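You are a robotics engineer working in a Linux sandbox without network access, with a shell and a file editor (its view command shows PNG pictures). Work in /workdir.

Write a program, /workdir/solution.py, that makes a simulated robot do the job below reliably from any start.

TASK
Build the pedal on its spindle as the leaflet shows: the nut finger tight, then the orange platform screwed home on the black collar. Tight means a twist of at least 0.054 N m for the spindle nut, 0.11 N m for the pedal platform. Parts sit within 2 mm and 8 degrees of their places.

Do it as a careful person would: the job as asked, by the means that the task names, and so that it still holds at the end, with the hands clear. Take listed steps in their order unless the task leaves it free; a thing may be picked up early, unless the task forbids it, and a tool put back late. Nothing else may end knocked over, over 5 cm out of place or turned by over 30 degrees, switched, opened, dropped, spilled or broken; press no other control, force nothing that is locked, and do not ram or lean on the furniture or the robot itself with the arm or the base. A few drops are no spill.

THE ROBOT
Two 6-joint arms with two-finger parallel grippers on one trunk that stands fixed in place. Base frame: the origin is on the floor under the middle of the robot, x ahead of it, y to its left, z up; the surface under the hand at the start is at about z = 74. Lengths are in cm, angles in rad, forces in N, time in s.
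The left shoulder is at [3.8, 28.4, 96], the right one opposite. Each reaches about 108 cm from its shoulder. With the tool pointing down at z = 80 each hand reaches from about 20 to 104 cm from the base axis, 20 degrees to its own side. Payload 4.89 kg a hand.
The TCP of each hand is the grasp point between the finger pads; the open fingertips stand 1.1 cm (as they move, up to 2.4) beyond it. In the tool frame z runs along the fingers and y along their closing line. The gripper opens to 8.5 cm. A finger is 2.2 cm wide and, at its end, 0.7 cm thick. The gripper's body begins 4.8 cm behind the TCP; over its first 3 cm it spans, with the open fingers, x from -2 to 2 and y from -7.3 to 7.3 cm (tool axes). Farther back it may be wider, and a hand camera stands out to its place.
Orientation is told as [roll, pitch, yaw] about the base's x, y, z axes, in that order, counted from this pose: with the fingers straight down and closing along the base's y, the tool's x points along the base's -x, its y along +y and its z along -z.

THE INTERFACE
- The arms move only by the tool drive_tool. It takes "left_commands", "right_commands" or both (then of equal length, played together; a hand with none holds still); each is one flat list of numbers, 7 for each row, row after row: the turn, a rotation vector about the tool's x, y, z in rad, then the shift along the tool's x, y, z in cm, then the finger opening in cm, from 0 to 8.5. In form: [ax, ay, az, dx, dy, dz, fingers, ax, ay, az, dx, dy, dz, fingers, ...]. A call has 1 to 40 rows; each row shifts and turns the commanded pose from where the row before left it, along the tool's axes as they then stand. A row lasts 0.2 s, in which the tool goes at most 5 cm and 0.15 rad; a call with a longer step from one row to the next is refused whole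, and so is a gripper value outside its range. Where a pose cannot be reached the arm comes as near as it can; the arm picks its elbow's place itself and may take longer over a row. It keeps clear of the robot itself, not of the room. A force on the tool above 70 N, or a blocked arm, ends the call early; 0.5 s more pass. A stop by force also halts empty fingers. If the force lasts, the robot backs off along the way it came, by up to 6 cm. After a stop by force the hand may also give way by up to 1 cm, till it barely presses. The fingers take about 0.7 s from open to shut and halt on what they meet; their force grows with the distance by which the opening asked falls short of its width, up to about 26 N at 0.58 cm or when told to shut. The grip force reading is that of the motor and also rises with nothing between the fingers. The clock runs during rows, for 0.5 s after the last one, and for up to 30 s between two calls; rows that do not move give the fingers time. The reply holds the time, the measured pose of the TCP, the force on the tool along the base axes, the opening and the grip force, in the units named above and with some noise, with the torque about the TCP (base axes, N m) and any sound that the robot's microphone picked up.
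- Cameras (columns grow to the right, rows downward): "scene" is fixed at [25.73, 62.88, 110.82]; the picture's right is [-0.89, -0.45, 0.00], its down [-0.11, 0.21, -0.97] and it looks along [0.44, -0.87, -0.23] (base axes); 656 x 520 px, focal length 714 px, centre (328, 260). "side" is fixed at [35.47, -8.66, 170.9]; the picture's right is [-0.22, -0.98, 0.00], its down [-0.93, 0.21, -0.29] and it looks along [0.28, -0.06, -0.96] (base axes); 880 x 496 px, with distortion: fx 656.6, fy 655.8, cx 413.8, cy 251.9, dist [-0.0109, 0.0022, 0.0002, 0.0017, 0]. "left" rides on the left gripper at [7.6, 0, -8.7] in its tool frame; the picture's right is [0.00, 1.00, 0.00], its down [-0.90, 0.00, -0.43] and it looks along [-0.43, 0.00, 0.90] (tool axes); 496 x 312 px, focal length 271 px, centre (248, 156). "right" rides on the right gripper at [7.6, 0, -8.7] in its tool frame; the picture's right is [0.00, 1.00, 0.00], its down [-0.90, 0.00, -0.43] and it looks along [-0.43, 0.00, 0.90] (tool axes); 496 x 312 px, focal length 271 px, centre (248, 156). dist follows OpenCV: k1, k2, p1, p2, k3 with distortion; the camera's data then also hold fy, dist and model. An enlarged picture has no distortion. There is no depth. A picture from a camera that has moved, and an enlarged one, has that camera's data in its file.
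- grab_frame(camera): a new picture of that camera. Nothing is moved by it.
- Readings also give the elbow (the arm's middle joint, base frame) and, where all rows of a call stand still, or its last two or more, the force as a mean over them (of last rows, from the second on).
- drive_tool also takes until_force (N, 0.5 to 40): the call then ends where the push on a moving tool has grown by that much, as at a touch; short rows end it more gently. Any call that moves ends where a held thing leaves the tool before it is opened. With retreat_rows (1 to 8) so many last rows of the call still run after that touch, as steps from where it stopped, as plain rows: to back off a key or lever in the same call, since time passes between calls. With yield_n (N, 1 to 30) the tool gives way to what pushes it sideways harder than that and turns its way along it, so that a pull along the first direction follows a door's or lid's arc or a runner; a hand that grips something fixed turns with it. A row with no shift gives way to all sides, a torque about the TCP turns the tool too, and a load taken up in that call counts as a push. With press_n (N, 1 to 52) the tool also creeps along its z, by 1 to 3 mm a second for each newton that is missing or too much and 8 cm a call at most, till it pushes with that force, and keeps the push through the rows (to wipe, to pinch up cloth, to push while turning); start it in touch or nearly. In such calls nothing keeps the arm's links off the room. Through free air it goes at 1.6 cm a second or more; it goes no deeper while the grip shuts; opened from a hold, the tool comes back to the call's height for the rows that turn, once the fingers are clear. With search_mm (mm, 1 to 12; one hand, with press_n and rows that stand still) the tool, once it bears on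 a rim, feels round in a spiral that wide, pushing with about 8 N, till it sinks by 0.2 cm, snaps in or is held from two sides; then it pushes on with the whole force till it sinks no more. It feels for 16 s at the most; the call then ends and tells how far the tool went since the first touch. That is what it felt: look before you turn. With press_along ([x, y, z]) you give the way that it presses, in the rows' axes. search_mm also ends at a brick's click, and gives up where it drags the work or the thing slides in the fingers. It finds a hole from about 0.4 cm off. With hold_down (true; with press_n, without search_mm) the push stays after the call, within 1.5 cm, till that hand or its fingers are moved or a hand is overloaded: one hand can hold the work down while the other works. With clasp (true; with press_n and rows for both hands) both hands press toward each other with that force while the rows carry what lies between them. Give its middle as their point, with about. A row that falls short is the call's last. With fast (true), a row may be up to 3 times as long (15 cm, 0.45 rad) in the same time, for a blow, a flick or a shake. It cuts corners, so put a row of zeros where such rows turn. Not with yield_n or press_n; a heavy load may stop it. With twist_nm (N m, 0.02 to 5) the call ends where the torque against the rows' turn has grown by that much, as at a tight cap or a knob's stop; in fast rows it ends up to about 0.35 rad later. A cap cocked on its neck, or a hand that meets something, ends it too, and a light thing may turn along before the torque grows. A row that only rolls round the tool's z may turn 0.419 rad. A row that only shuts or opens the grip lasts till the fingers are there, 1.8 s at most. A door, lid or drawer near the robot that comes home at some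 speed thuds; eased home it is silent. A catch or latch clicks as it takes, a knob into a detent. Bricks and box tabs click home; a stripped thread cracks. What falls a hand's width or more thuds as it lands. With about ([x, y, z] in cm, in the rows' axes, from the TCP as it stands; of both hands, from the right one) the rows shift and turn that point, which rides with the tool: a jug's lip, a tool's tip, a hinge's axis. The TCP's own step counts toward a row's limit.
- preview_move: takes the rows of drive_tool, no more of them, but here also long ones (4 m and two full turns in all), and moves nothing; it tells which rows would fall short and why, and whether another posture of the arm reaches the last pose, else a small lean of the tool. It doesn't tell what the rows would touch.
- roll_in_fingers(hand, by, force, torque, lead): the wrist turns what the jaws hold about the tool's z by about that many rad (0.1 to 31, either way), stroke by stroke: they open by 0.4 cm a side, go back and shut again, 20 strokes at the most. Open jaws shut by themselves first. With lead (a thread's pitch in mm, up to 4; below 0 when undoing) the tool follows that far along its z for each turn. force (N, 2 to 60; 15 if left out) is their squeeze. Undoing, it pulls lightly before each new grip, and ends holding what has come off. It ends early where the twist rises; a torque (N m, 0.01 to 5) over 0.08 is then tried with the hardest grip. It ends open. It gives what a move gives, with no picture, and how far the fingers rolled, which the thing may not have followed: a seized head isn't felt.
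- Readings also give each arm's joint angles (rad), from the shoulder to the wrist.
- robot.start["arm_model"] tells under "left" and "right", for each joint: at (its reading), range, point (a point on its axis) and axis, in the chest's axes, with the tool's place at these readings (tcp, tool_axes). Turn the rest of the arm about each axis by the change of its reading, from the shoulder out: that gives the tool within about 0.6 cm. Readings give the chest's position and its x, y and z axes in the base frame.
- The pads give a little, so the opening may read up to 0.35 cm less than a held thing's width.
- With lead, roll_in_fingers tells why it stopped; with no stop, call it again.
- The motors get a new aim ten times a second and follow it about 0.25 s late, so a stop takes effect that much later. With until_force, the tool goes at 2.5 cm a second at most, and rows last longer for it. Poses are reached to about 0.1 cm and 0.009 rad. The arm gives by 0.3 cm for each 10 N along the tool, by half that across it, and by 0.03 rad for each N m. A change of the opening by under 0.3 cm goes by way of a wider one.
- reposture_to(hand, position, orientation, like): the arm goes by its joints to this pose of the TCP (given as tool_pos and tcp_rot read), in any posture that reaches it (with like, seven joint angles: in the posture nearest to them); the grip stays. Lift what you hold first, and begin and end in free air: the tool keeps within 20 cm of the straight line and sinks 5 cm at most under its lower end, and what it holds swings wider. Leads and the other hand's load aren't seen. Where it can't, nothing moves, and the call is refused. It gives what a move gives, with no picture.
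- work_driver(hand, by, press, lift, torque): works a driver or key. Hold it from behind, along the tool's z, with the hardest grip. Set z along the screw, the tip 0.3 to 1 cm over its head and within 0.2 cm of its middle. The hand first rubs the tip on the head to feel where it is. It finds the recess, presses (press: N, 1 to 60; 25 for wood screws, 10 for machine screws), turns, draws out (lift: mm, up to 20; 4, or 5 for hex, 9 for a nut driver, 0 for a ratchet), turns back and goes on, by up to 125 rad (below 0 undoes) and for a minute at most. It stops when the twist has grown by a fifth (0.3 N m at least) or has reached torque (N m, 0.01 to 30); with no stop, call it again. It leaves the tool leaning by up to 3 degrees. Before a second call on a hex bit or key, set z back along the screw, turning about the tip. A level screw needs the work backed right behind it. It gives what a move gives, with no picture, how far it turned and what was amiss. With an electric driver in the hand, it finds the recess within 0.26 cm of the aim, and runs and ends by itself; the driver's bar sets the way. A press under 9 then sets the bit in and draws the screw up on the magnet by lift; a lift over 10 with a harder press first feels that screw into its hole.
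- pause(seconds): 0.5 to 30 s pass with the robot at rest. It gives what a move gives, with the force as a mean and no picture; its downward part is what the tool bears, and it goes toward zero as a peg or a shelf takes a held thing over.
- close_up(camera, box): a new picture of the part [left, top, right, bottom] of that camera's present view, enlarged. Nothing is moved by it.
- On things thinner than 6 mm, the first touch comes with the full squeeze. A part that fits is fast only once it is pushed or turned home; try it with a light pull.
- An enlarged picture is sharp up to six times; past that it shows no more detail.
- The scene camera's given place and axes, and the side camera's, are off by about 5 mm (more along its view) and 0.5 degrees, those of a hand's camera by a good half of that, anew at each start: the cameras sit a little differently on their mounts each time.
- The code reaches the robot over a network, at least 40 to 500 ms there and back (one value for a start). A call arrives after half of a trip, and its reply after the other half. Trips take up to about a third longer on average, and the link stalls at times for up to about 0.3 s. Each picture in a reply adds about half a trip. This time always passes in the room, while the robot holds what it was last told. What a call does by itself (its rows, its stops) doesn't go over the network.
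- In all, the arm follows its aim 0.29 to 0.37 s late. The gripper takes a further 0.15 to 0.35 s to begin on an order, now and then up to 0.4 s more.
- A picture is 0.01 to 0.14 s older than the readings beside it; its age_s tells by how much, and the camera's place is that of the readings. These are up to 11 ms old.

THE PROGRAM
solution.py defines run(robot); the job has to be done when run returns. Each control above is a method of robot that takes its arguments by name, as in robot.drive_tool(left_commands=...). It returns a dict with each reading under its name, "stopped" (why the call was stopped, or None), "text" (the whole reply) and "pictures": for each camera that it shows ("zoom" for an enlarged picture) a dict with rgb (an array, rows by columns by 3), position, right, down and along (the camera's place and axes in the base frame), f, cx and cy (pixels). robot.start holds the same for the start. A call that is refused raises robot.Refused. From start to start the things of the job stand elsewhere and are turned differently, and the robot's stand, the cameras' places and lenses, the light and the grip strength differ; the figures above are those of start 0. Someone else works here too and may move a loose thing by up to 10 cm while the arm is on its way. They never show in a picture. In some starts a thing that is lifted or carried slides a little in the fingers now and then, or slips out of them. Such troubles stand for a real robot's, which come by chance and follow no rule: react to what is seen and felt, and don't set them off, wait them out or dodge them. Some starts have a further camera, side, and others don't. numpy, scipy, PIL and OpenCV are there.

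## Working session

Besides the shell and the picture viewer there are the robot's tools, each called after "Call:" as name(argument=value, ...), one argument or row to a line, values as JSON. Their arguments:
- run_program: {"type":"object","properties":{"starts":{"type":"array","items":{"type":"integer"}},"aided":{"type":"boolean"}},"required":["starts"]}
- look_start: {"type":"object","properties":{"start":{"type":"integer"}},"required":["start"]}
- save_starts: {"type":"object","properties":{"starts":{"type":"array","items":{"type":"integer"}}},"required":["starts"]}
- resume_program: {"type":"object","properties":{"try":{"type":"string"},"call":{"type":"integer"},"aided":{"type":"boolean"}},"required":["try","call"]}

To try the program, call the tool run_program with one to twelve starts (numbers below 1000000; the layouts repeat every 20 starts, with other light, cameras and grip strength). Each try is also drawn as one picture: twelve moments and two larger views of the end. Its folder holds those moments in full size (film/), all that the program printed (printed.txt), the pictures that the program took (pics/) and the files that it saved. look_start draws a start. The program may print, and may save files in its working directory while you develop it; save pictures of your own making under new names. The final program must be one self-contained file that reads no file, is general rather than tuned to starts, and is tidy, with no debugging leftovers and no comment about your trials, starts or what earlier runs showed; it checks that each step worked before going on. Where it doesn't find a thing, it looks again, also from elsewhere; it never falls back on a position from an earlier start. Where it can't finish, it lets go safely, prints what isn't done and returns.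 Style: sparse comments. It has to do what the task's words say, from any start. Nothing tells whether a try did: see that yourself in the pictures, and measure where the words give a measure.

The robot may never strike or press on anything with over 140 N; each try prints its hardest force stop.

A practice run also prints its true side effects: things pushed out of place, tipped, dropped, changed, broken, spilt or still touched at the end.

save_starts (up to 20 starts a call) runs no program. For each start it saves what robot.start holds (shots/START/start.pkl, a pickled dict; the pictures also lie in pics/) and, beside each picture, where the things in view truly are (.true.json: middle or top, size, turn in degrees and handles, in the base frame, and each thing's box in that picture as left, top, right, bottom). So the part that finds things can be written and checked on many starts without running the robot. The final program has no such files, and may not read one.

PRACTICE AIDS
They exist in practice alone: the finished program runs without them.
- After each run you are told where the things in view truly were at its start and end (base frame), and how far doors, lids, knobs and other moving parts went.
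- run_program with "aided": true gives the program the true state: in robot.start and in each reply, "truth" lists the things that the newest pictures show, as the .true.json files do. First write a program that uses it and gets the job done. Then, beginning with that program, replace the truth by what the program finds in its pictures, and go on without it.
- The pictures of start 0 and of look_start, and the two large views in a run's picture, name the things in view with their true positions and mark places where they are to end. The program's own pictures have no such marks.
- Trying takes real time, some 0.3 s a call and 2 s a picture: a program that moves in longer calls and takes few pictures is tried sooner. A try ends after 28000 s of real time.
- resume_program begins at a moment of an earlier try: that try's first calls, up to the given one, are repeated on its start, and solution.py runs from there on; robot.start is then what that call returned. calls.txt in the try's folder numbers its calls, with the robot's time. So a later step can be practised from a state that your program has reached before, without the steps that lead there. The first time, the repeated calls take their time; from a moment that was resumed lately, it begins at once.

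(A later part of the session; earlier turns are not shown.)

View /workdir/view/a.png

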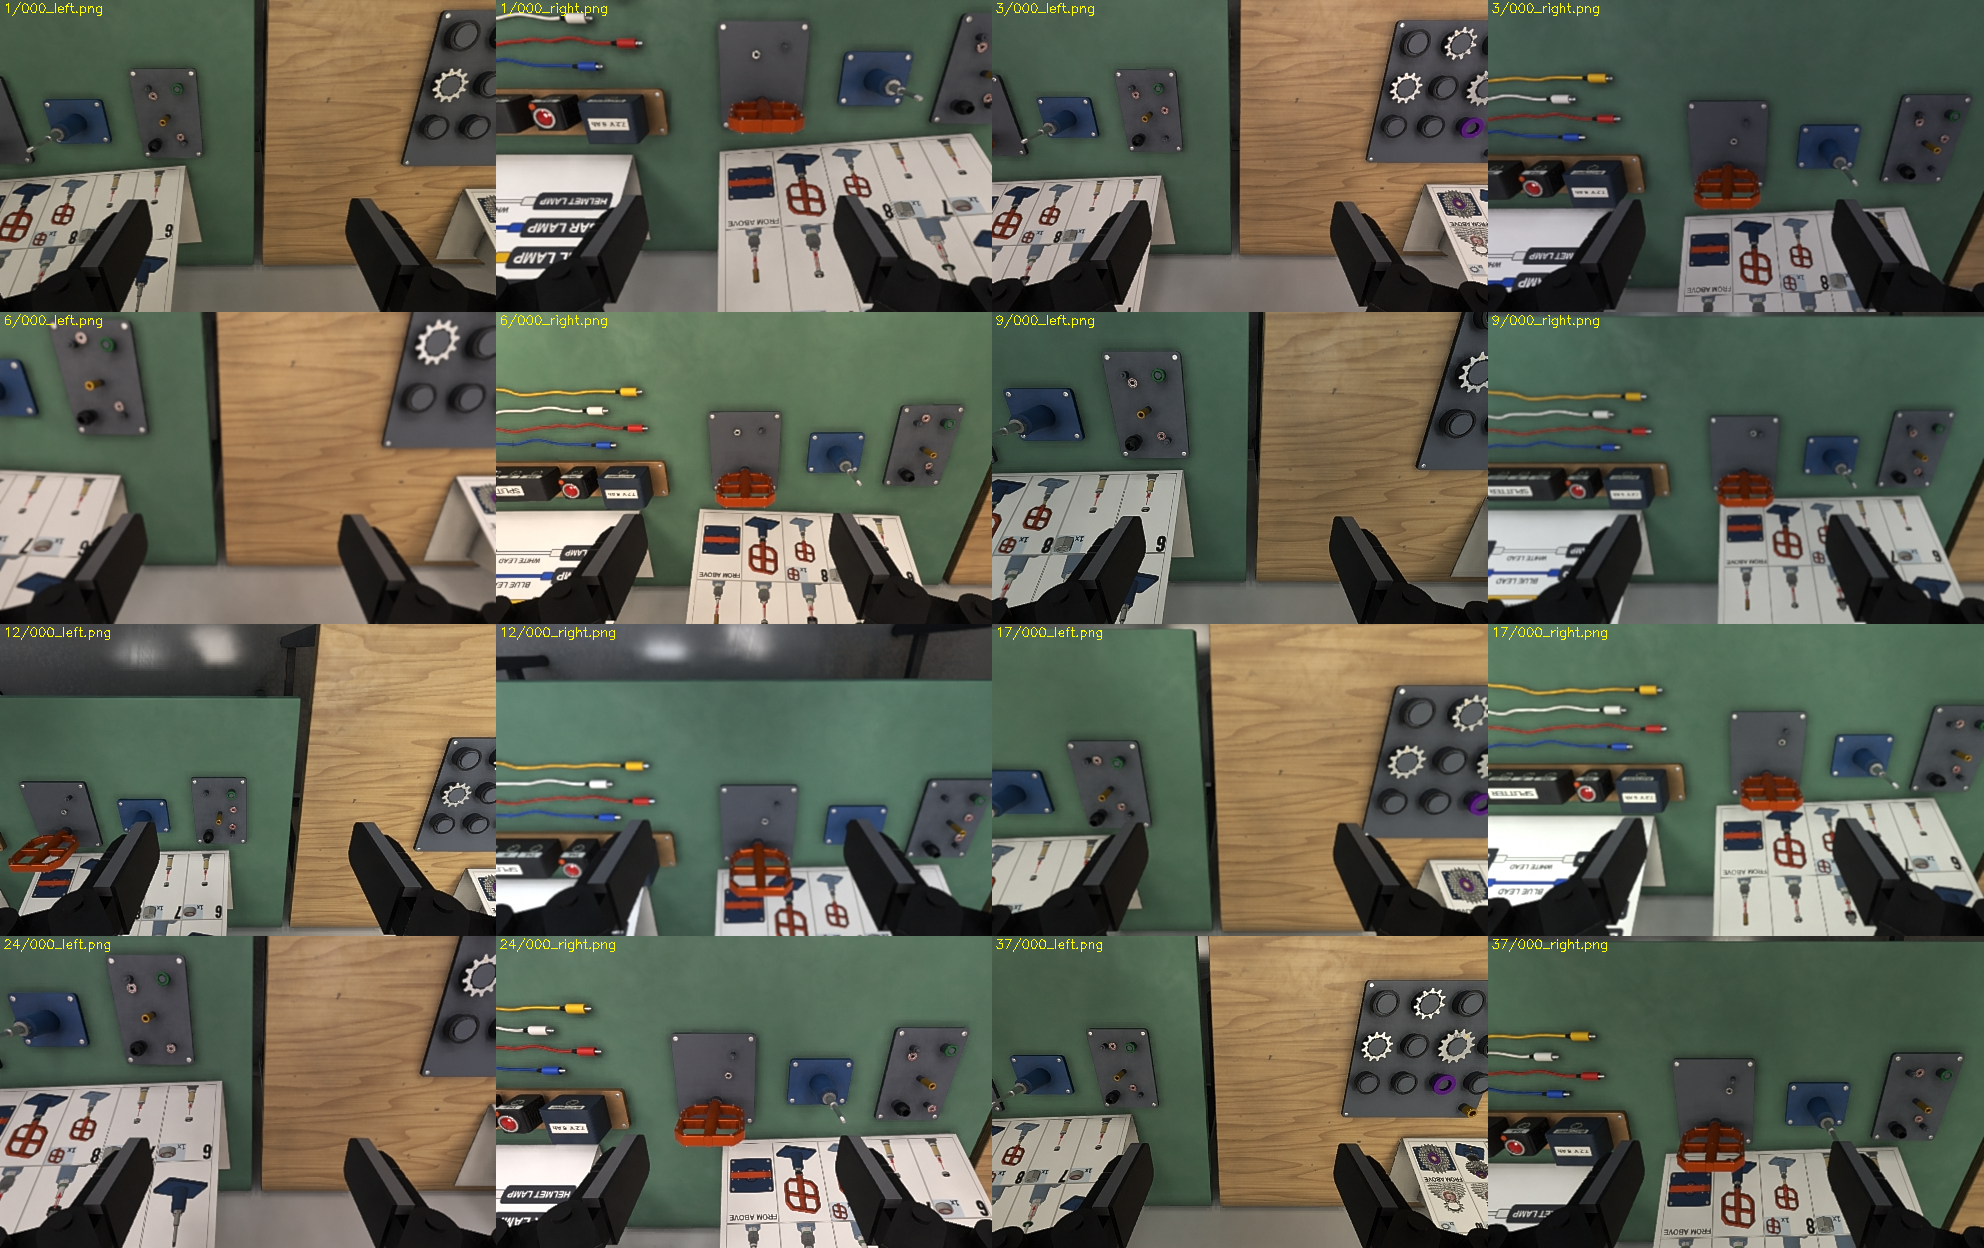

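```bash
cd /workdir; ls; ls runs; cat base.py; cat tools/ba0.py; cat tools/mont.py; cat tools/summ.py; cat tools/rect.py
```

```text
__pycache__
base.py
pics
runs
shots
solution.py
start0
tools
view
002_start0
004_start0
005_start0
006_start0
007_start0
008_start0
009_start0
010_start0
011_start0
import numpy as np, pickle, time
from scipy.spatial.transform import Rotation as Rot
R0=np.diag([-1.,1,-1])
def rot(v): return Rot.from_rotvec(v).as_matrix()
def down(yaw=0.,pitch=0.): return rot([0,0,yaw])@rot([0,pitch,0])@R0
class Bot:
    def __init__(s,robot):
        s.robot=robot; s.r=robot.start; s.gap={h:min(8.5,s.r[h+'_finger_gap']) for h in('left','right')}; s.log=[]
    def pose(s,h):
        return np.array(s.r[h+'_tool_pos']), Rot.from_euler('xyz',s.r[h+'_tcp_rot']).as_matrix()@R0
    def rows(s,h,p,R,step=4.,turn=.14,frm=None):
        p0,Ra=frm or s.pose(h)
        R=Ra if R is None else R
        w=Rot.from_matrix(Ra.T@R).as_rotvec(); d=np.array(p)-p0
        n=max(1,int(np.ceil(max(np.linalg.norm(d)/step,np.linalg.norm(w)/turn))))
        return [[*(w/n),*((Ra@rot(w*i/n)).T@d/n),s.gap[h]] for i in range(n)]
    def drive(s,h,rows,**k):
        for i in range(0,len(rows),40):
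            s.r=s.robot.drive_tool(**{h+'_commands':[float(x) for r in rows[i:i+40] for x in r]},**k)
            if s.r['stopped']: break
        return s.r
    def go(s,h,p,R=None,gap=None,step=4.,**k):
        if gap is not None: s.gap[h]=gap
        r=s.drive(h,s.rows(h,p,R,step),**k)
        q,Q=s.pose(h)
        print('go',h,np.round(p,2),'err',np.round(q-p,2),None if R is None else np.round(Rot.from_matrix(Q@R.T).as_rotvec(),4),'F',r[h+'_contact_force'],'T',r[h+'_wrist_torque'],'gap',r[h+'_finger_gap'],r[h+'_grip_force'],r['stopped'],'t',r['clock'],list(r.get('pictures',{})))
        return r
    def grip(s,h,gap):
        s.gap[h]=gap; r=s.drive(h,[[0]*6+[gap]])
        print('grip',h,gap,r[h+'_finger_gap'],r[h+'_grip_force'],'F',r[h+'_contact_force'],r[h+'_tool_pos'],'t',r['clock'],r['stopped']); return r
    def shot(s,cam,box=None,tag=''):
        r=s.robot.close_up(camera=cam,box=[int(x) for x in box]) if box is not None else s.robot.grab_frame(camera=cam)
        p=dict(r['pictures']['zoom' if box is not None else cam]); p['cam']=cam; p['tag']=tag; p['truth']=r.get('truth')
        p['read']={k:v for k,v in s.r.items() if k not in('pictures','text','truth','arm_model')}
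        s.log.append(p); return p
    def save(s): pickle.dump(s.log,open('log.pkl','wb'))
CAL=np.load('/workdir/view/cal0.npy')
def axes(p): return np.array([p['right'],p['down'],p['along']]).T
def proj(p,X,cal=None):
    cal=CAL if cal is None else cal
    q=((np.array(X,float)-p['position'])@axes(p)-cal[3:6])@rot(cal[:3]); f=p['f']*(1+cal[6])
    return np.stack([q[...,0]/q[...,2]*f+p['cx']-.5,q[...,1]/q[...,2]*f+p['cy']-.5],-1)
def ray(p,uv,cal=None):
    cal=CAL if cal is None else cal
    f=p['f']*(1+cal[6]); A=axes(p)
    return p['position']+A@cal[3:6], A@rot(cal[:3])@np.array([(uv[0]+.5-p['cx'])/f,(uv[1]+.5-p['cy'])/f,1])
def zoom(b,cam,X,k,tag=''):
    if cam in('left','right'):
        P,R=b.pose(cam); A=R@np.array([[0,1,0],[-.9021,0,-.4315],[-.4315,0,.9021]]).T
        p=dict(position=P+R@[7.6,0,-8.7],right=A[:,0],down=A[:,1],along=A[:,2],f=271,cx=248,cy=156); W,H=496,312
    else:
        p=b.robot.start['pictures'][cam]; H,W=p['rgb'].shape[:2]
    u,v=proj(p,X,np.zeros(7)); w,h=W/k/2,H/k/2
    u=np.clip(u,w,W-w); v=np.clip(v,h,H-h)
    return b.shot(cam,[u-w,v-h,u+w,v+h],tag)
def rpy(R): return [float(x) for x in Rot.from_matrix(R@R0.T).as_euler('xyz')]
class Bot2(Bot):
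    def __init__(s,robot):
        super().__init__(robot); s.cmd={h:s.pose(h) for h in('left','right')}
    def show(s,h,tag,p=None):
        r=s.r; q,Q=s.pose(h)
        print(f"{tag:8s}{h[0]} t{r['clock']:.0f} at",q,'' if p is None else np.round(q-p,2),'rpy',r[h+'_tcp_rot'],'F',r.get(h+'_mean force',r[h+'_contact_force']),'T',r[h+'_wrist_torque'],'gap',r[h+'_finger_gap'],r[h+'_grip_force'],(r['stopped'] or '')[:230],[l for l in r['text'].split('\n') if not l.startswith(('left_','right_','chest','clock','left joints','right joints','stopped'))])
    def go(s,h,p,R=None,gap=None,step=4.,still=0,tag='go',**k):
        if gap is not None: s.gap[h]=gap
        p=np.array(p,float); R=s.cmd[h][1] if R is None else R
        p0=s.cmd[h][0]
        r=s.drive(h,s.rows(h,p,R,step,frm=s.cmd[h])+[[0]*6+[s.gap[h]]]*still,**k)
        s.cmd[h]=(p,R)
        if r['stopped'] or 'press_n' in k or 'yield_n' in k:
            q=s.pose(h)[0]
            if 'row\'s line' in (r['stopped'] or ''):
                u=(p-p0)/np.linalg.norm(p-p0); s.cmd[h]=(p0+u*((q-p0)@u),R)
            else: s.cmd[h]=s.pose(h)
        s.show(h,tag,p); return r
    def fine(s,h,p,R=None,tol=.05,n=3):
        p=np.array(p,float); s.go(h,p,R,still=1)
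        for i in range(n):
            e=s.pose(h)[0]-p
            if np.linalg.norm(e[:2])<tol and abs(e[2])<.06: break
            R=s.cmd[h][1]; s.go(h,p-e*.7,R,tag='trim'); s.cmd[h]=(p,R)
    def grip(s,h,gap):
        s.gap[h]=gap; s.drive(h,[[0]*6+[gap]]); s.show(h,'grip'); return s.r
    def wait(s,h,t=1):
        s.r=s.robot.pause(seconds=t); s.show(h,'pause')
import sys; sys.path.insert(0,'/workdir')
import pickle,numpy as np,cv2
from base import *
from scipy.optimize import least_squares
L=pickle.load(open('runs/004_start0/log.pkl','rb'))[:20]
def blobs(p):
    im=p['rgb'].astype(np.float32); g=im.min(2)
    k=int(p['f']/25*2)|1
    bg=cv2.morphologyEx(g,cv2.MORPH_OPEN,cv2.getStructuringElement(cv2.MORPH_ELLIPSE,(k,k)))
    t=g-bg; m=(t>45)&(bg<100)
    n,lab,st,c=cv2.connectedComponentsWithStats(m.astype(np.uint8))
    out=[]
    for i in range(1,n):
        x,y,w,h,a=st[i]
        if a<12 or a<.55*w*h or x<1 or y<1 or x+w>=495 or y+h>=311: continue
        mm=cv2.dilate((lab==i).astype(np.uint8),np.ones((3,3)))>0
        top=np.percentile(t[lab==i],50)
        wt=np.clip((t-.2*top)/(.5*top),0,1)*mm; yy,xx=np.indices(g.shape)
        out.append([(wt*xx).sum()/wt.sum(),(wt*yy).sum()/wt.sum(),wt.sum()])
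    return np.array(out).reshape(-1,3)
def axes(p): return np.array([p['right'],p['down'],p['along']]).T
def onz(p,uv,z):
    d=axes(p)@np.array([(uv[0]-p['cx'])/p['f'],(uv[1]-p['cy'])/p['f'],1]); return p['position']+d*(z-p['position'][2])/d[2]
pts=[]
for i,p in enumerate(L):
    for b in blobs(p): pts.append((i,b,onz(p,b,74.9)))
cl=[]
for i,b,X in pts:
    for c in cl:
        if np.linalg.norm(np.mean([q[2] for q in c],0)-X)<.8: c.append((i,b,X)); break
    else: cl.append([(i,b,X)])
cl=[c for c in cl if len(c)>=3]
for c in cl: print(len(c),np.round(np.mean([q[2] for q in c],0),2),np.round(np.std([q[2] for q in c],0),2))
def model(x,mode,half):
    res=[]
    for j,c in enumerate(cl):
        X=x[7+3*j:10+3*j]
        for i,b,_ in c:
            p=L[i]
            if mode=='cam': A=axes(p); C=p['position']
            else:
                r=p['read']; P=np.array(r['left_tool_pos']); R=Rot.from_euler('xyz',r['left_tcp_rot']).as_matrix()@R0
                A=R@np.array([[0,1,0],[-.9021,0,-.4315],[-.4315,0,.9021]]).T; C=P+R@[7.6,0,-8.7]
            q=rot(x[:3]).T@(A.T@(X-C)-x[3:6]); f=p['f']*(1+x[6])
            res+= [(q[0]/q[2]*f+p['cx']-half-b[0])*271/p['f'],(q[1]/q[2]*f+p['cy']-half-b[1])*271/p['f']]
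    return np.array(res)
x0=np.r_[np.zeros(7),np.concatenate([np.mean([q[2] for q in c],0) for c in cl])]
for mode in['cam','read']:
  for half in[0,.5]:
    s=least_squares(model,x0,args=(mode,half),loss='soft_l1',f_scale=.2)
    print(mode,half,np.round(s.x[:7],4),'med',np.median(abs(s.fun)),s.cost)
    if half: print(np.round(s.x[7:].reshape(-1,3),3))
    if half and mode=='cam': np.save('view/cal0.npy',s.x[:7])
import sys, cv2, numpy as np
def mont(files, out, cols=3, scale=1.0):
    ims=[cv2.imread(f) if isinstance(f,str) else f for f in files]
    ims=[cv2.resize(i,None,fx=scale,fy=scale,interpolation=cv2.INTER_AREA if scale<1 else cv2.INTER_CUBIC) for i in ims]
    h=max(i.shape[0] for i in ims); w=max(i.shape[1] for i in ims)
    rows=(len(ims)+cols-1)//cols
    M=np.zeros((rows*h,cols*w,3),np.uint8)
    for k,i in enumerate(ims):
        r,c=divmod(k,cols); M[r*h:r*h+i.shape[0],c*w:c*w+i.shape[1]]=i
        if isinstance(files[k],str):
            cv2.putText(M,'/'.join(files[k].split('/')[-3::2])[-28:],(c*w+3,r*h+12),0,0.42,(0,255,255),1)
    cv2.imwrite(out,M)
if __name__=='__main__':
    mont(sys.argv[4:],sys.argv[1],int(sys.argv[2]),float(sys.argv[3]))
import json,glob,pickle,sys
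for s in sorted([int(d.split('/')[1]) for d in glob.glob('shots/*')]):
    st=pickle.load(open(f'shots/{s}/start.pkl','rb'))
    th={}
    for f in glob.glob(f'shots/{s}/pics/*.true.json'):
        for t in json.load(open(f))['things']:
            th[(t['name'],tuple(t['centre']))]=t
    print('==',s,list(st['pictures']),st['left_tool_pos'],st['right_tool_pos'],st['chest position'],'scene',st['pictures']['scene']['position'], 'side',st['pictures'].get('side',{}).get('position'))
    out=[]
    for k in sorted(th):
        t=th[k]
        if any(w in t['name'] for w in ['spindle','collar','pedal','sleeve']):
            out.append(f"{t['name'].split()[-1]} {t['centre']} y{t['yaw']:.0f} t{t['tilt']} {t['size'] if s<3 else ''}")
    print('   ','; '.join(out))
import sys; sys.path.insert(0,'/workdir')
import pickle,numpy as np,cv2
from base import *
def plane(p,O,U,V,ur,vr,ppc,cal=None,grid=1.,gain=1.):
    us=np.arange(ur[0],ur[1],1/ppc); vs=np.arange(vr[1],vr[0],-1/ppc)
    X=np.array(O)+us[None,:,None]*np.array(U)+vs[:,None,None]*np.array(V)
    uv=proj(p,X,cal).astype(np.float32)
    im=cv2.remap(p['rgb'][:,:,::-1].copy(),uv[...,0],uv[...,1],cv2.INTER_CUBIC)
    im=np.clip(255*(im/255.)**(1/gain),0,255).astype(np.uint8)
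    for v in np.arange(np.ceil(vr[0]/grid)*grid,vr[1],grid):
        y=int((vr[1]-v)*ppc); im[y:y+1,::4]=(0,255,255); cv2.putText(im,f'{v:.1f}',(0,y),0,.35,(0,255,255))
    for u in np.arange(np.ceil(ur[0]/grid)*grid,ur[1],grid):
        x=int((u-ur[0])*ppc); im[::4,x:x+1]=(0,255,255); cv2.putText(im,f'{u:.1f}',(x,10),0,.35,(0,255,255))
    return im
def side(p,xy,ur,vr,ppc,**k):
    O=np.array([xy[0],xy[1],0]); d=O-p['position']; d[2]=0; d/=np.linalg.norm(d)
    return plane(p,O,[d[1],-d[0],0],[0,0,1],ur,vr,ppc,**k)
```

```bash
cd /workdir; cat solution.py; ls shots/0 shots/0/pics; cat shots/0/pics/*right*.true.json | head -c 5000
```

```text
import sys,os; sys.path.insert(0,'/workdir')
from base import *
def run(robot):
    b=Bot2(robot); h='right'; T=2.41
    def truth():
        p=b.shot('scene',[245,270,335,350]); t=[(t['name'],t['centre'],t['yaw'],t['tilt']) for t in p['truth'] if 'nut' in t['name']]; return t
    def tq(n=5):
        v=[]
        for i in range(n):
            b.r=robot.pause(seconds=.5); v.append(b.r[h+'_wrist_torque'][2])
        return np.round(np.mean(v),3),np.round(np.std(v),3)
    print(tq(8),truth())
    b.grip(h,.75); b.grip(h,0); print(tq(),truth())
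    for d in [-.04]*6+[.04]*6+[.05]*6+[.1]*8:
        b.drive(h,[[0,0,d,0,0,0,0]]); s=[l for l in b.r['text'].split('\n') if 'sound' in l]
        print(d,b.r[h+'_tcp_rot'][2],b.r[h+'_finger_gap'],tq(3),truth(),s,b.r['stopped'])
shots/0:
pics
start.pkl

shots/0/pics:
000_left.json
000_left.png
000_left.true.json
000_right.json
000_right.png
000_right.true.json
000_scene.json
000_scene.png
000_scene.true.json
000_side.json
000_side.png
000_side.true.json
{"time_s": 0.0, "things": [{"name": "spindle seal", "centre": [63.2, 6.5, 76.2], "size": [1.8, 1.8, 0.4], "yaw": -90.0, "tilt": 0, "foot_top_z": [76.0, 76.4]}, {"name": "lock collar", "centre": [72.9, 1.5, 76.9], "size": [2.2, 2.2, 1.8], "yaw": -95.0, "tilt": 0, "foot_top_z": [76.0, 77.8], "box": [448, 158, 467, 172]}, {"name": "pedal bearing", "centre": [66.9, 1.0, 75.0], "size": [1.3, 1.3, 0.5], "yaw": -82.0, "tilt": 0, "foot_top_z": [74.8, 75.3], "box": [454, 125, 464, 133]}, {"name": "pedal bearing", "centre": [73.0, 5.2, 75.0], "size": [1.3, 1.3, 0.5], "yaw": -80.0, "tilt": 0, "foot_top_z": [74.8, 75.3], "box": [467, 157, 476, 165]}, {"name": "bearing sleeve", "centre": [68.2, 4.0, 77.1], "size": [1.0, 1.0, 2.2], "yaw": -90.0, "tilt": 0, "foot_top_z": [76.0, 78.2], "box": [476, 135, 493, 146]}, {"name": "spindle nut", "centre": [64.7, -29.0, 75.1], "size": [1.0, 1.2, 0.7], "yaw": -90.0, "tilt": 0, "foot_top_z": [74.8, 75.5], "box": [277, 113, 284, 120]}, {"name": "pedal platform", "centre": [72.7, -29.0, 81.0], "size": [9.5, 2.0, 10.1], "yaw": -90.0, "tilt": 0, "foot_top_z": [76.0, 86.1], "box": [252, 157, 319, 200]}, {"name": "yellow plug", "centre": [57.7, -48.6, 74.6], "size": [1.3, 1.3, 4.6], "yaw": 0.0, "tilt": 90, "foot_top_z": [73.9, 75.4], "box": [141, 68, 171, 77]}, {"name": "red plug", "centre": [64.1, -48.6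, 74.6], "size": [1.3, 1.3, 4.6], "yaw": 0.0, "tilt": 90, "foot_top_z": [73.9, 75.4], "box": [148, 108, 176, 116]}, {"name": "white plug", "centre": [60.9, -55.0, 74.6], "size": [1.3, 1.3, 4.6], "yaw": 0.0, "tilt": 90, "foot_top_z": [73.9, 75.4], "box": [104, 89, 134, 97]}, {"name": "blue plug", "centre": [67.3, -55.0, 74.6], "size": [1.3, 1.3, 4.6], "yaw": 0.0, "tilt": 90, "foot_top_z": [73.9, 75.4], "box": [113, 127, 140, 135]}]}
```

View /workdir/start0/pics/000_scene.png

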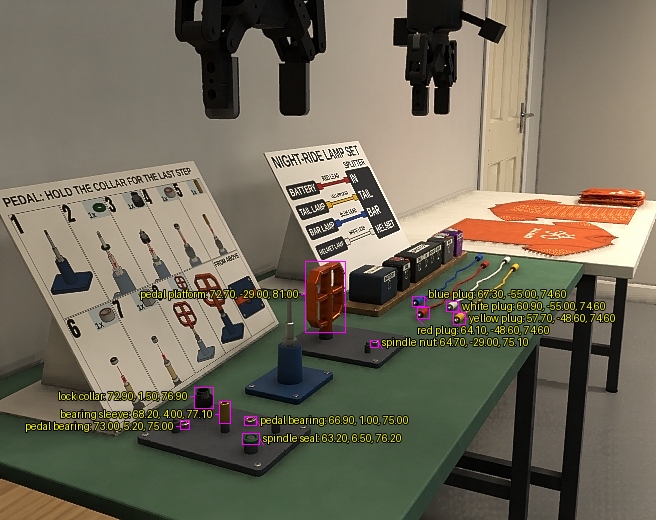

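```bash
cd /workdir; ls view runs/004_start0/pics | head -120; python3 tools/summ.py | head -44
```

```text
runs/004_start0/pics:
000_left.json
000_left.png
000_right.json
000_right.png
000_scene.json
000_scene.png
000_side.json
000_side.png
006_left.json
006_left.png
007_zoom.json
007_zoom.png
010_left.json
010_left.png
011_zoom.json
011_zoom.png
015_left.json
015_left.png
016_zoom.json
016_zoom.png
019_left.json
019_left.png
020_zoom.json
020_zoom.png
024_left.json
024_left.png
025_zoom.json
025_zoom.png
028_left.json
028_left.png
029_zoom.json
029_zoom.png
033_left.json
033_left.png
034_zoom.json
034_zoom.png
037_left.json
037_left.png
038_zoom.json
038_zoom.png
042_left.json
042_left.png
043_zoom.json
043_zoom.png
046_left.json
046_left.png
047_zoom.json
047_zoom.png
051_zoom.json
051_zoom.png
053_zoom.json
053_zoom.png
055_zoom.json
055_zoom.png
058_zoom.json
058_zoom.png
060_zoom.json
060_zoom.png
062_zoom.json
062_zoom.png
064_zoom.json
064_zoom.png
065_left.json
065_left.png

view:
a.png
b.png
cal0.npy
== 0 ['scene', 'right', 'left', 'side'] [51.97, 21.0, 110.44] [58.81, -34.3, 109.33] [0.02, -0.01, 96.01] scene [ 25.73  62.88 110.82] side [ 35.47  -8.66 170.9 ]
    sleeve [68.2, 4.0, 77.1] y-90 t0 [1.0, 1.0, 2.2]; collar [72.9, 1.5, 76.9] y-95 t0 [2.2, 2.2, 1.8]; bearing [66.9, 1.0, 75.0] y-82 t0 [1.3, 1.3, 0.5]; bearing [73.0, 5.2, 75.0] y-80 t0 [1.3, 1.3, 0.5]; platform [72.7, -29.0, 81.0] y-90 t0 [9.5, 2.0, 10.1]; nut [64.7, -29.0, 75.1] y-90 t0 [1.0, 1.2, 0.7]; seal [63.2, 6.5, 76.2] y-90 t0 [1.8, 1.8, 0.4]
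== 1 ['scene', 'right', 'left', 'side'] [56.48, 27.84, 111.84] [64.4, -21.9, 107.96] [0.01, 0.01, 96.0] scene [ 18.49  71.43 112.33] side [ 28.42   0.48 171.34]
    sleeve [63.2, 14.0, 77.1] y-90 t0 [1.0, 1.0, 2.2]; collar [68.0, 11.5, 76.9] y-91 t0 [2.2, 2.2, 1.8]; bearing [59.5, 12.1, 75.0] y-84 t0 [1.3, 1.3, 0.5]; bearing [66.9, 15.8, 75.0] y-85 t0 [1.3, 1.3, 0.5]; platform [67.7, -19.0, 81.0] y-90 t0 [9.5, 2.0, 10.1]; nut [60.6, -20.1, 75.1] y-69 t0 [1.0, 1.2, 0.7]; seal [58.2, 16.5, 76.2] y-90 t0 [1.8, 1.8, 0.4]
== 2 ['scene', 'right', 'left', 'side'] [58.21, 23.45, 113.88] [66.44, -31.98, 105.71] [-0.01, 0.01, 96.02] scene [ 14.64 -78.87 110.99] side [ 32.87 -16.04 177.57]
    sleeve [63.2, 4.0, 77.1] y-90 t0 [1.0, 1.0, 2.2]; collar [68.0, 1.5, 76.9] y-90 t0 [2.2, 2.2, 1.8]; bearing [59.4, 2.3, 75.0] y-90 t0 [1.3, 1.3, 0.5]; bearing [68.0, 6.5, 76.2] y-87 t0 [1.3, 1.3, 0.5]; platform [67.7, -29.0, 81.0] y-90 t0 [9.5, 2.0, 10.1]; nut [60.6, -25.6, 75.1] y-66 t0 [1.0, 1.2, 0.7]; seal [58.2, 6.5, 76.2] y-90 t0 [1.8, 1.8, 0.4]
== 3 ['scene', 'right', 'left', 'side'] [56.37, 31.22, 115.52] [53.2, -17.68, 108.17] [-0.01, -0.0, 96.01] scene [ 42.8  -75.36 116.44] side [ 29.2   13.85 173.58]
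    sleeve [63.2, 14.0, 77.1] y-90 t0 ; collar [68.0, 11.5, 76.9] y-90 t0 ; bearing [59.5, 12.0, 75.0] y-87 t0 ; bearing [62.4, 16.9, 75.0] y-92 t0 ; platform [67.7, -19.0, 81.0] y-90 t0 ; nut [62.8, -18.1, 75.1] y-75 t0 ; seal [58.2, 16.5, 76.2] y-90 t0 
== 4 ['scene', 'right', 'left', 'side'] [49.53, 26.3, 115.34] [55.0, -22.94, 114.27] [0.0, -0.0, 96.0] scene [ 23.14  68.77 114.83] side [ 29.07 -10.47 167.38]
    sleeve [63.2, 14.0, 77.1] y-90 t0 ; collar [68.0, 11.5, 76.9] y-90 t0 ; bearing [59.5, 11.6, 75.0] y-80 t0 ; bearing [68.0, 16.5, 76.2] y-90 t0 ; platform [67.7, -19.0, 81.0] y-90 t0 ; nut [62.7, -16.8, 75.1] y-98 t0 ; seal [58.2, 16.5, 76.2] y-90 t0 
== 5 ['scene', 'right', 'left', 'side'] [55.74, 31.38, 106.62] [54.76, -12.0, 110.73] [-0.01, 0.01, 96.0] scene [  6.41  61.55 117.07] side [ 33.2   6.4 169. ]
    sleeve [63.2, 19.0, 77.1] y-90 t0 ; collar [68.0, 16.5, 76.9] y-90 t0 ; bearing [58.8, 17.9, 75.0] y-94 t0 ; bearing [68.0, 21.5, 76.2] y-90 t0 ; platform [67.7, -14.0, 81.0] y-90 t0 ; nut [58.7, -11.9, 75.1] y-102 t0 ; seal [58.2, 21.5, 76.2] y-90 t0 
== 6 ['scene', 'right', 'left', 'side'] [65.02, 34.99, 107.25] [52.56, -19.49, 112.85] [0.01, -0.02, 96.0] scene [ 19.65 -65.47 122.9 ] side [ 32.8   18.15 175.81]
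    sleeve [63.2, 14.0, 77.1] y-90 t0 ; collar [68.0, 11.5, 76.9] y-90 t0 ; bearing [57.4, 12.8, 75.0] y-91 t0 ; bearing [66.6, 16.1, 75.0] y-89 t0 ; platform [67.7, -19.0, 81.0] y-90 t0 ; nut [59.7, -20.3, 75.1] y-99 t0 ; seal [58.2, 16.5, 76.2] y-90 t0 
== 7 ['scene', 'right', 'left', 'side'] [53.6, 16.39, 111.19] [64.76, -30.25, 106.73] [0.01, 0.01, 96.0] scene [ 37.57 -81.38 118.7 ] side [ 36.6  -10.08 173.45]
    sleeve [63.2, 9.0, 77.1] y-90 t0 ; collar [68.0, 6.5, 76.9] y-90 t0 ; bearing [58.2, 6.5, 76.2] y-90 t0 ; bearing [68.1, 10.4, 75.0] y-88 t0 ; platform [67.7, -24.0, 81.0] y-90 t0 ; nut [61.9, -24.8, 75.1] y-82 t0 ; seal [58.2, 11.5, 76.2] y-90 t0 
== 8 ['scene', 'right', 'left', 'side'] [48.22, 35.46, 108.87] [54.98, -10.91, 111.08] [-0.02, 0.02, 96.0] scene [ 40.41 -67.83 112.75] side [ 24.77  15.   169.4 ]
    sleeve [63.2, 19.0, 77.1] y-90 t0 ; collar [68.0, 16.5, 76.9] y-90 t0 ; bearing [58.8, 17.6, 75.0] y-93 t0 ; bearing [66.3, 21.1, 75.0] y-77 t0 ; platform [67.7, -14.0, 81.0] y-90 t0 ; nut [60.1, -12.5, 75.1] y-102 t0 ; seal [58.2, 21.5, 76.2] y-90 t0 
== 9 ['scene', 'right', 'left', 'side'] [61.7, 17.77, 106.47] [51.07, -30.8, 114.59] [-0.02, 0.01, 95.99] scene [ 34.83 -82.65 108.63] side [ 61.08   0.52 173.03]
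    sleeve [63.2, 4.0, 77.1] y-90 t0 ; collar [68.0, 1.5, 76.9] y-90 t0 ; bearing [59.3, 2.5, 75.0] y-96 t0 ; bearing [67.3, 5.6, 75.0] y-89 t0 ; platform [67.7, -29.0, 81.0] y-90 t0 ; nut [59.3, -27.4, 75.1] y-69 t0 ; seal [58.2, 6.5, 76.2] y-90 t0 
== 10 ['scene', 'right', 'left', 'side'] [61.16, 32.33, 112.42] [51.06, -23.08, 112.17] [-0.01, -0.01, 96.0] scene [ 30.33  77.55 126.61] side [ 52.17  -4.81 178.67]
    sleeve [63.2, 14.0, 77.1] y-90 t0 ; collar [68.0, 11.5, 76.9] y-90 t0 ; bearing [58.8, 12.8, 75.0] y-92 t0 ; bearing [68.1, 15.3, 75.0] y-81 t0 ; platform [67.7, -19.0, 81.0] y-90 t0 ; seal [58.2, 16.5, 76.2] y-90 t0 
== 11 ['scene', 'right', 'left', 'side'] [56.31, 20.53, 106.71] [59.55, -28.36, 106.63] [-0.01, 0.01, 96.0] scene [ 19.98  60.04 114.84] side [ 32.07  -4.65 168.61]
    sleeve [68.2, 9.0, 77.1] y-90 t0 ; collar [71.6, 12.7, 75.9] y-175 t90 ; bearing [63.1, 8.0, 75.0] y-90 t0 ; bearing [68.4, 6.1, 75.0] y-99 t0 ; platform [72.7, -24.0, 81.0] y-90 t0 ; nut [67.7, -26.7, 75.1] y-97 t0 ; seal [63.2, 11.5, 76.2] y-90 t0 
== 12 ['scene', 'right', 'left', 'side'] [50.17, 24.99, 114.02] [53.68, -16.14, 105.48] [-0.01, -0.0, 96.01] scene [ 18.92  58.85 125.67] side [ 34.51  -7.92 166.71]
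    sleeve [73.2, 19.0, 77.1] y-90 t0 ; collar [78.0, 16.5, 76.9] y-90 t0 ; bearing [72.1, 21.8, 75.0] y-86 t0 ; bearing [76.3, 21.5, 75.0] y-84 t0 ; platform [77.7, -14.0, 81.0] y-90 t0 ; nut [72.7, -12.9, 75.1] y-81 t0 ; seal [68.2, 21.5, 76.2] y-90 t0 
== 13 ['scene', 'right', 'left', 'side'] [60.22, 23.28, 105.92] [54.48, -13.22, 114.4] [0.01, -0.0, 96.0] scene [ 29.41  74.76 112.44] side [ 26.59   8.81 172.02]
    sleeve [63.2, 14.0, 77.1] y-90 t0 ; collar [68.0, 11.5, 76.9] y-90 t0 ; bearing [58.2, 11.5, 76.2] y-90 t0 ; bearing [63.9, 17.0, 75.0] y-85 t0 ; platform [67.7, -19.0, 81.0] y-90 t0 ; nut [59.9, -20.9, 75.1] y-91 t0 ; seal [58.2, 16.5, 76.2] y-90 t0 
== 14 ['scene', 'right', 'left', 'side'] [51.5, 22.12, 110.08] [55.38, -23.39, 107.84] [-0.0, -0.01, 96.0] scene [ 16.86  68.56 112.32] side [ 32.23  -7.3  173.09]
    sleeve [63.2, 14.0, 77.1] y-90 t0 ; collar [68.0, 11.5, 76.9] y-90 t0 ; bearing [58.2, 11.5, 76.2] y-90 t0 ; bearing [68.2, 15.2, 75.4] y-166 t90 ; platform [67.7, -19.0, 81.0] y-90 t0 ; nut [62.4, -20.6, 75.1] y-108 t0 ; seal [58.2, 16.5, 76.2] y-90 t0 
== 15 ['scene', 'right', 'left', 'side'] [56.48, 24.29, 113.32] [52.09, -20.7, 113.32] [0.02, 0.0, 96.0] scene [  8.8  -62.91 114.46] side [ 28.75   3.34 171.72]
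    sleeve [63.2, 14.0, 77.1] y-90 t0 ; collar [69.5, 15.7, 75.7] y60 t180 ; bearing [58.2, 12.7, 75.0] y-84 t0 ; bearing [68.0, 16.6, 76.2] y-92 t0 ; platform [67.7, -19.0, 81.0] y-90 t0 ; nut [61.5, -20.9, 75.1] y-98 t0 ; seal [58.2, 16.5, 76.2] y-90 t0 
== 16 ['scene', 'right', 'left', 'side'] [66.59, 32.93, 108.23] [52.47, -19.76, 113.38] [-0.01, -0.02, 96.0] scene [ 15.88  68.67 126.17] side [ 43.07   8.3  175.91]
    sleeve [63.2, 14.0, 77.1] y-90 t0 ; collar [68.0, 11.5, 76.9] y-90 t0 ; bearing [58.2, 11.5, 76.2] y-90 t0 ; bearing [67.2, 15.7, 75.0] y-85 t0 ; platform [67.7, -19.0, 81.0] y-90 t0 ; nut [63.6, -19.5, 75.1] y-90 t0 ; seal [58.2, 16.5, 76.2] y-90 t0 
== 17 ['scene', 'right', 'left', 'side'] [55.49, 45.11, 105.54] [59.5, -14.12, 111.59] [-0.0, 0.01, 95.98] scene [ 17.78 -55.88 109.42] side [ 30.51  13.69 174.28]
    sleeve [68.2, 24.0, 77.1] y-90 t0 ; collar [73.0, 21.5, 76.9] y-90 t0 ; bearing [63.2, 23.0, 75.0] y-104 t0 ; bearing [71.5, 25.3, 75.0] y-94 t0 ; platform [72.7, -9.0, 81.0] y-90 t0 ; nut [66.3, -6.6, 75.1] y-68 t0 ; seal [63.2, 26.5, 76.2] y-90 t0 
== 18 ['scene', 'right', 'left', 'side'] [55.76, 25.65, 106.51] [57.68, -16.67, 108.15] [0.01, 0.02, 95.99] scene [  5.04  50.31 126.19] side [ 27.33   4.38 166.69]
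    sleeve [63.2, 14.0, 77.1] y-90 t0 ; collar [68.0, 11.5, 76.9] y-90 t0 ; bearing [58.4, 12.9, 75.0] y-87 t0 ; bearing [67.1, 16.0, 75.5] y-65 t58 ; platform [67.7, -19.0, 81.0] y-90 t0 ; nut [64.1, -14.9, 75.1] y-86 t0 ; seal [58.2, 16.5, 76.2] y-90 t0 
== 19 ['scene', 'right', 'left', 'side'] [53.48, 26.76, 115.12] [55.11, -10.22, 106.43] [-0.01, 0.01, 95.99] scene [ 36.57  75.26 118.71] side [ 63.54  16.18 171.72]
    sleeve [63.2, 19.0, 77.1] y-90 t0 ; collar [68.0, 16.5, 76.9] y-90 t0 ; bearing [58.2, 16.5, 76.2] y-90 t0 ; bearing [66.7, 20.7, 75.0] y-93 t0 ; platform [67.7, -14.0, 81.0] y-90 t0 ; nut [61.1, -14.5, 75.1] y-84 t0 ; seal [58.2, 21.5, 76.2] y-90 t0 
== 20 ['scene', 'right', 'left', 'side'] [54.13, 14.58, 113.11] [57.54, -26.96, 107.04] [0.0, -0.0, 96.0] scene [ 12.95  44.59 124.68] side [ 26.19   8.07 201.59]
    sleeve [68.2, 4.0, 77.1] y-90 t0 ; collar [72.9, 1.5, 76.9] y-95 t0 ; bearing [66.9, 1.0, 75.0] y-82 t0 ; bearing [73.0, 5.1, 75.0] y-80 t0 ; platform [72.7, -29.0, 81.0] y-90 t0 ; nut [64.7, -29.1, 75.1] y-90 t0 ; seal [63.2, 6.5, 76.2] y-90 t0 
== 21 ['scene', 'right', 'left', 'side'] [59.47, 34.99, 115.43] [64.28, -24.98, 107.0] [0.01, -0.0, 95.99] scene [ 19.68 -63.95 122.74] side [ 26.96  -2.8  172.47]
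    sleeve [63.2, 14.0, 77.1] y-90 t0 ; collar [68.0, 11.5, 76.9] y-91 t0 ; bearing [59.5, 12.1, 75.0] y-84 t0 ; bearing [66.9, 15.8, 75.0] y-85 t0 ; platform [67.7, -19.0, 81.0] y-90 t0 ; nut [60.6, -20.1, 75.1] y-69 t0 ; seal [58.2, 16.5, 76.2] y-90 t0 Exception ignored on flushing sys.stdout:
BrokenPipeError: [Errno 32] Broken pipe
```

```bash
cd /workdir; python3 tools/mont.py view/a.png 5 0.5 $(for i in $(seq 20 39); do echo shots/$i/pics/000_scene.png; done)
```

```text
(no output)
```

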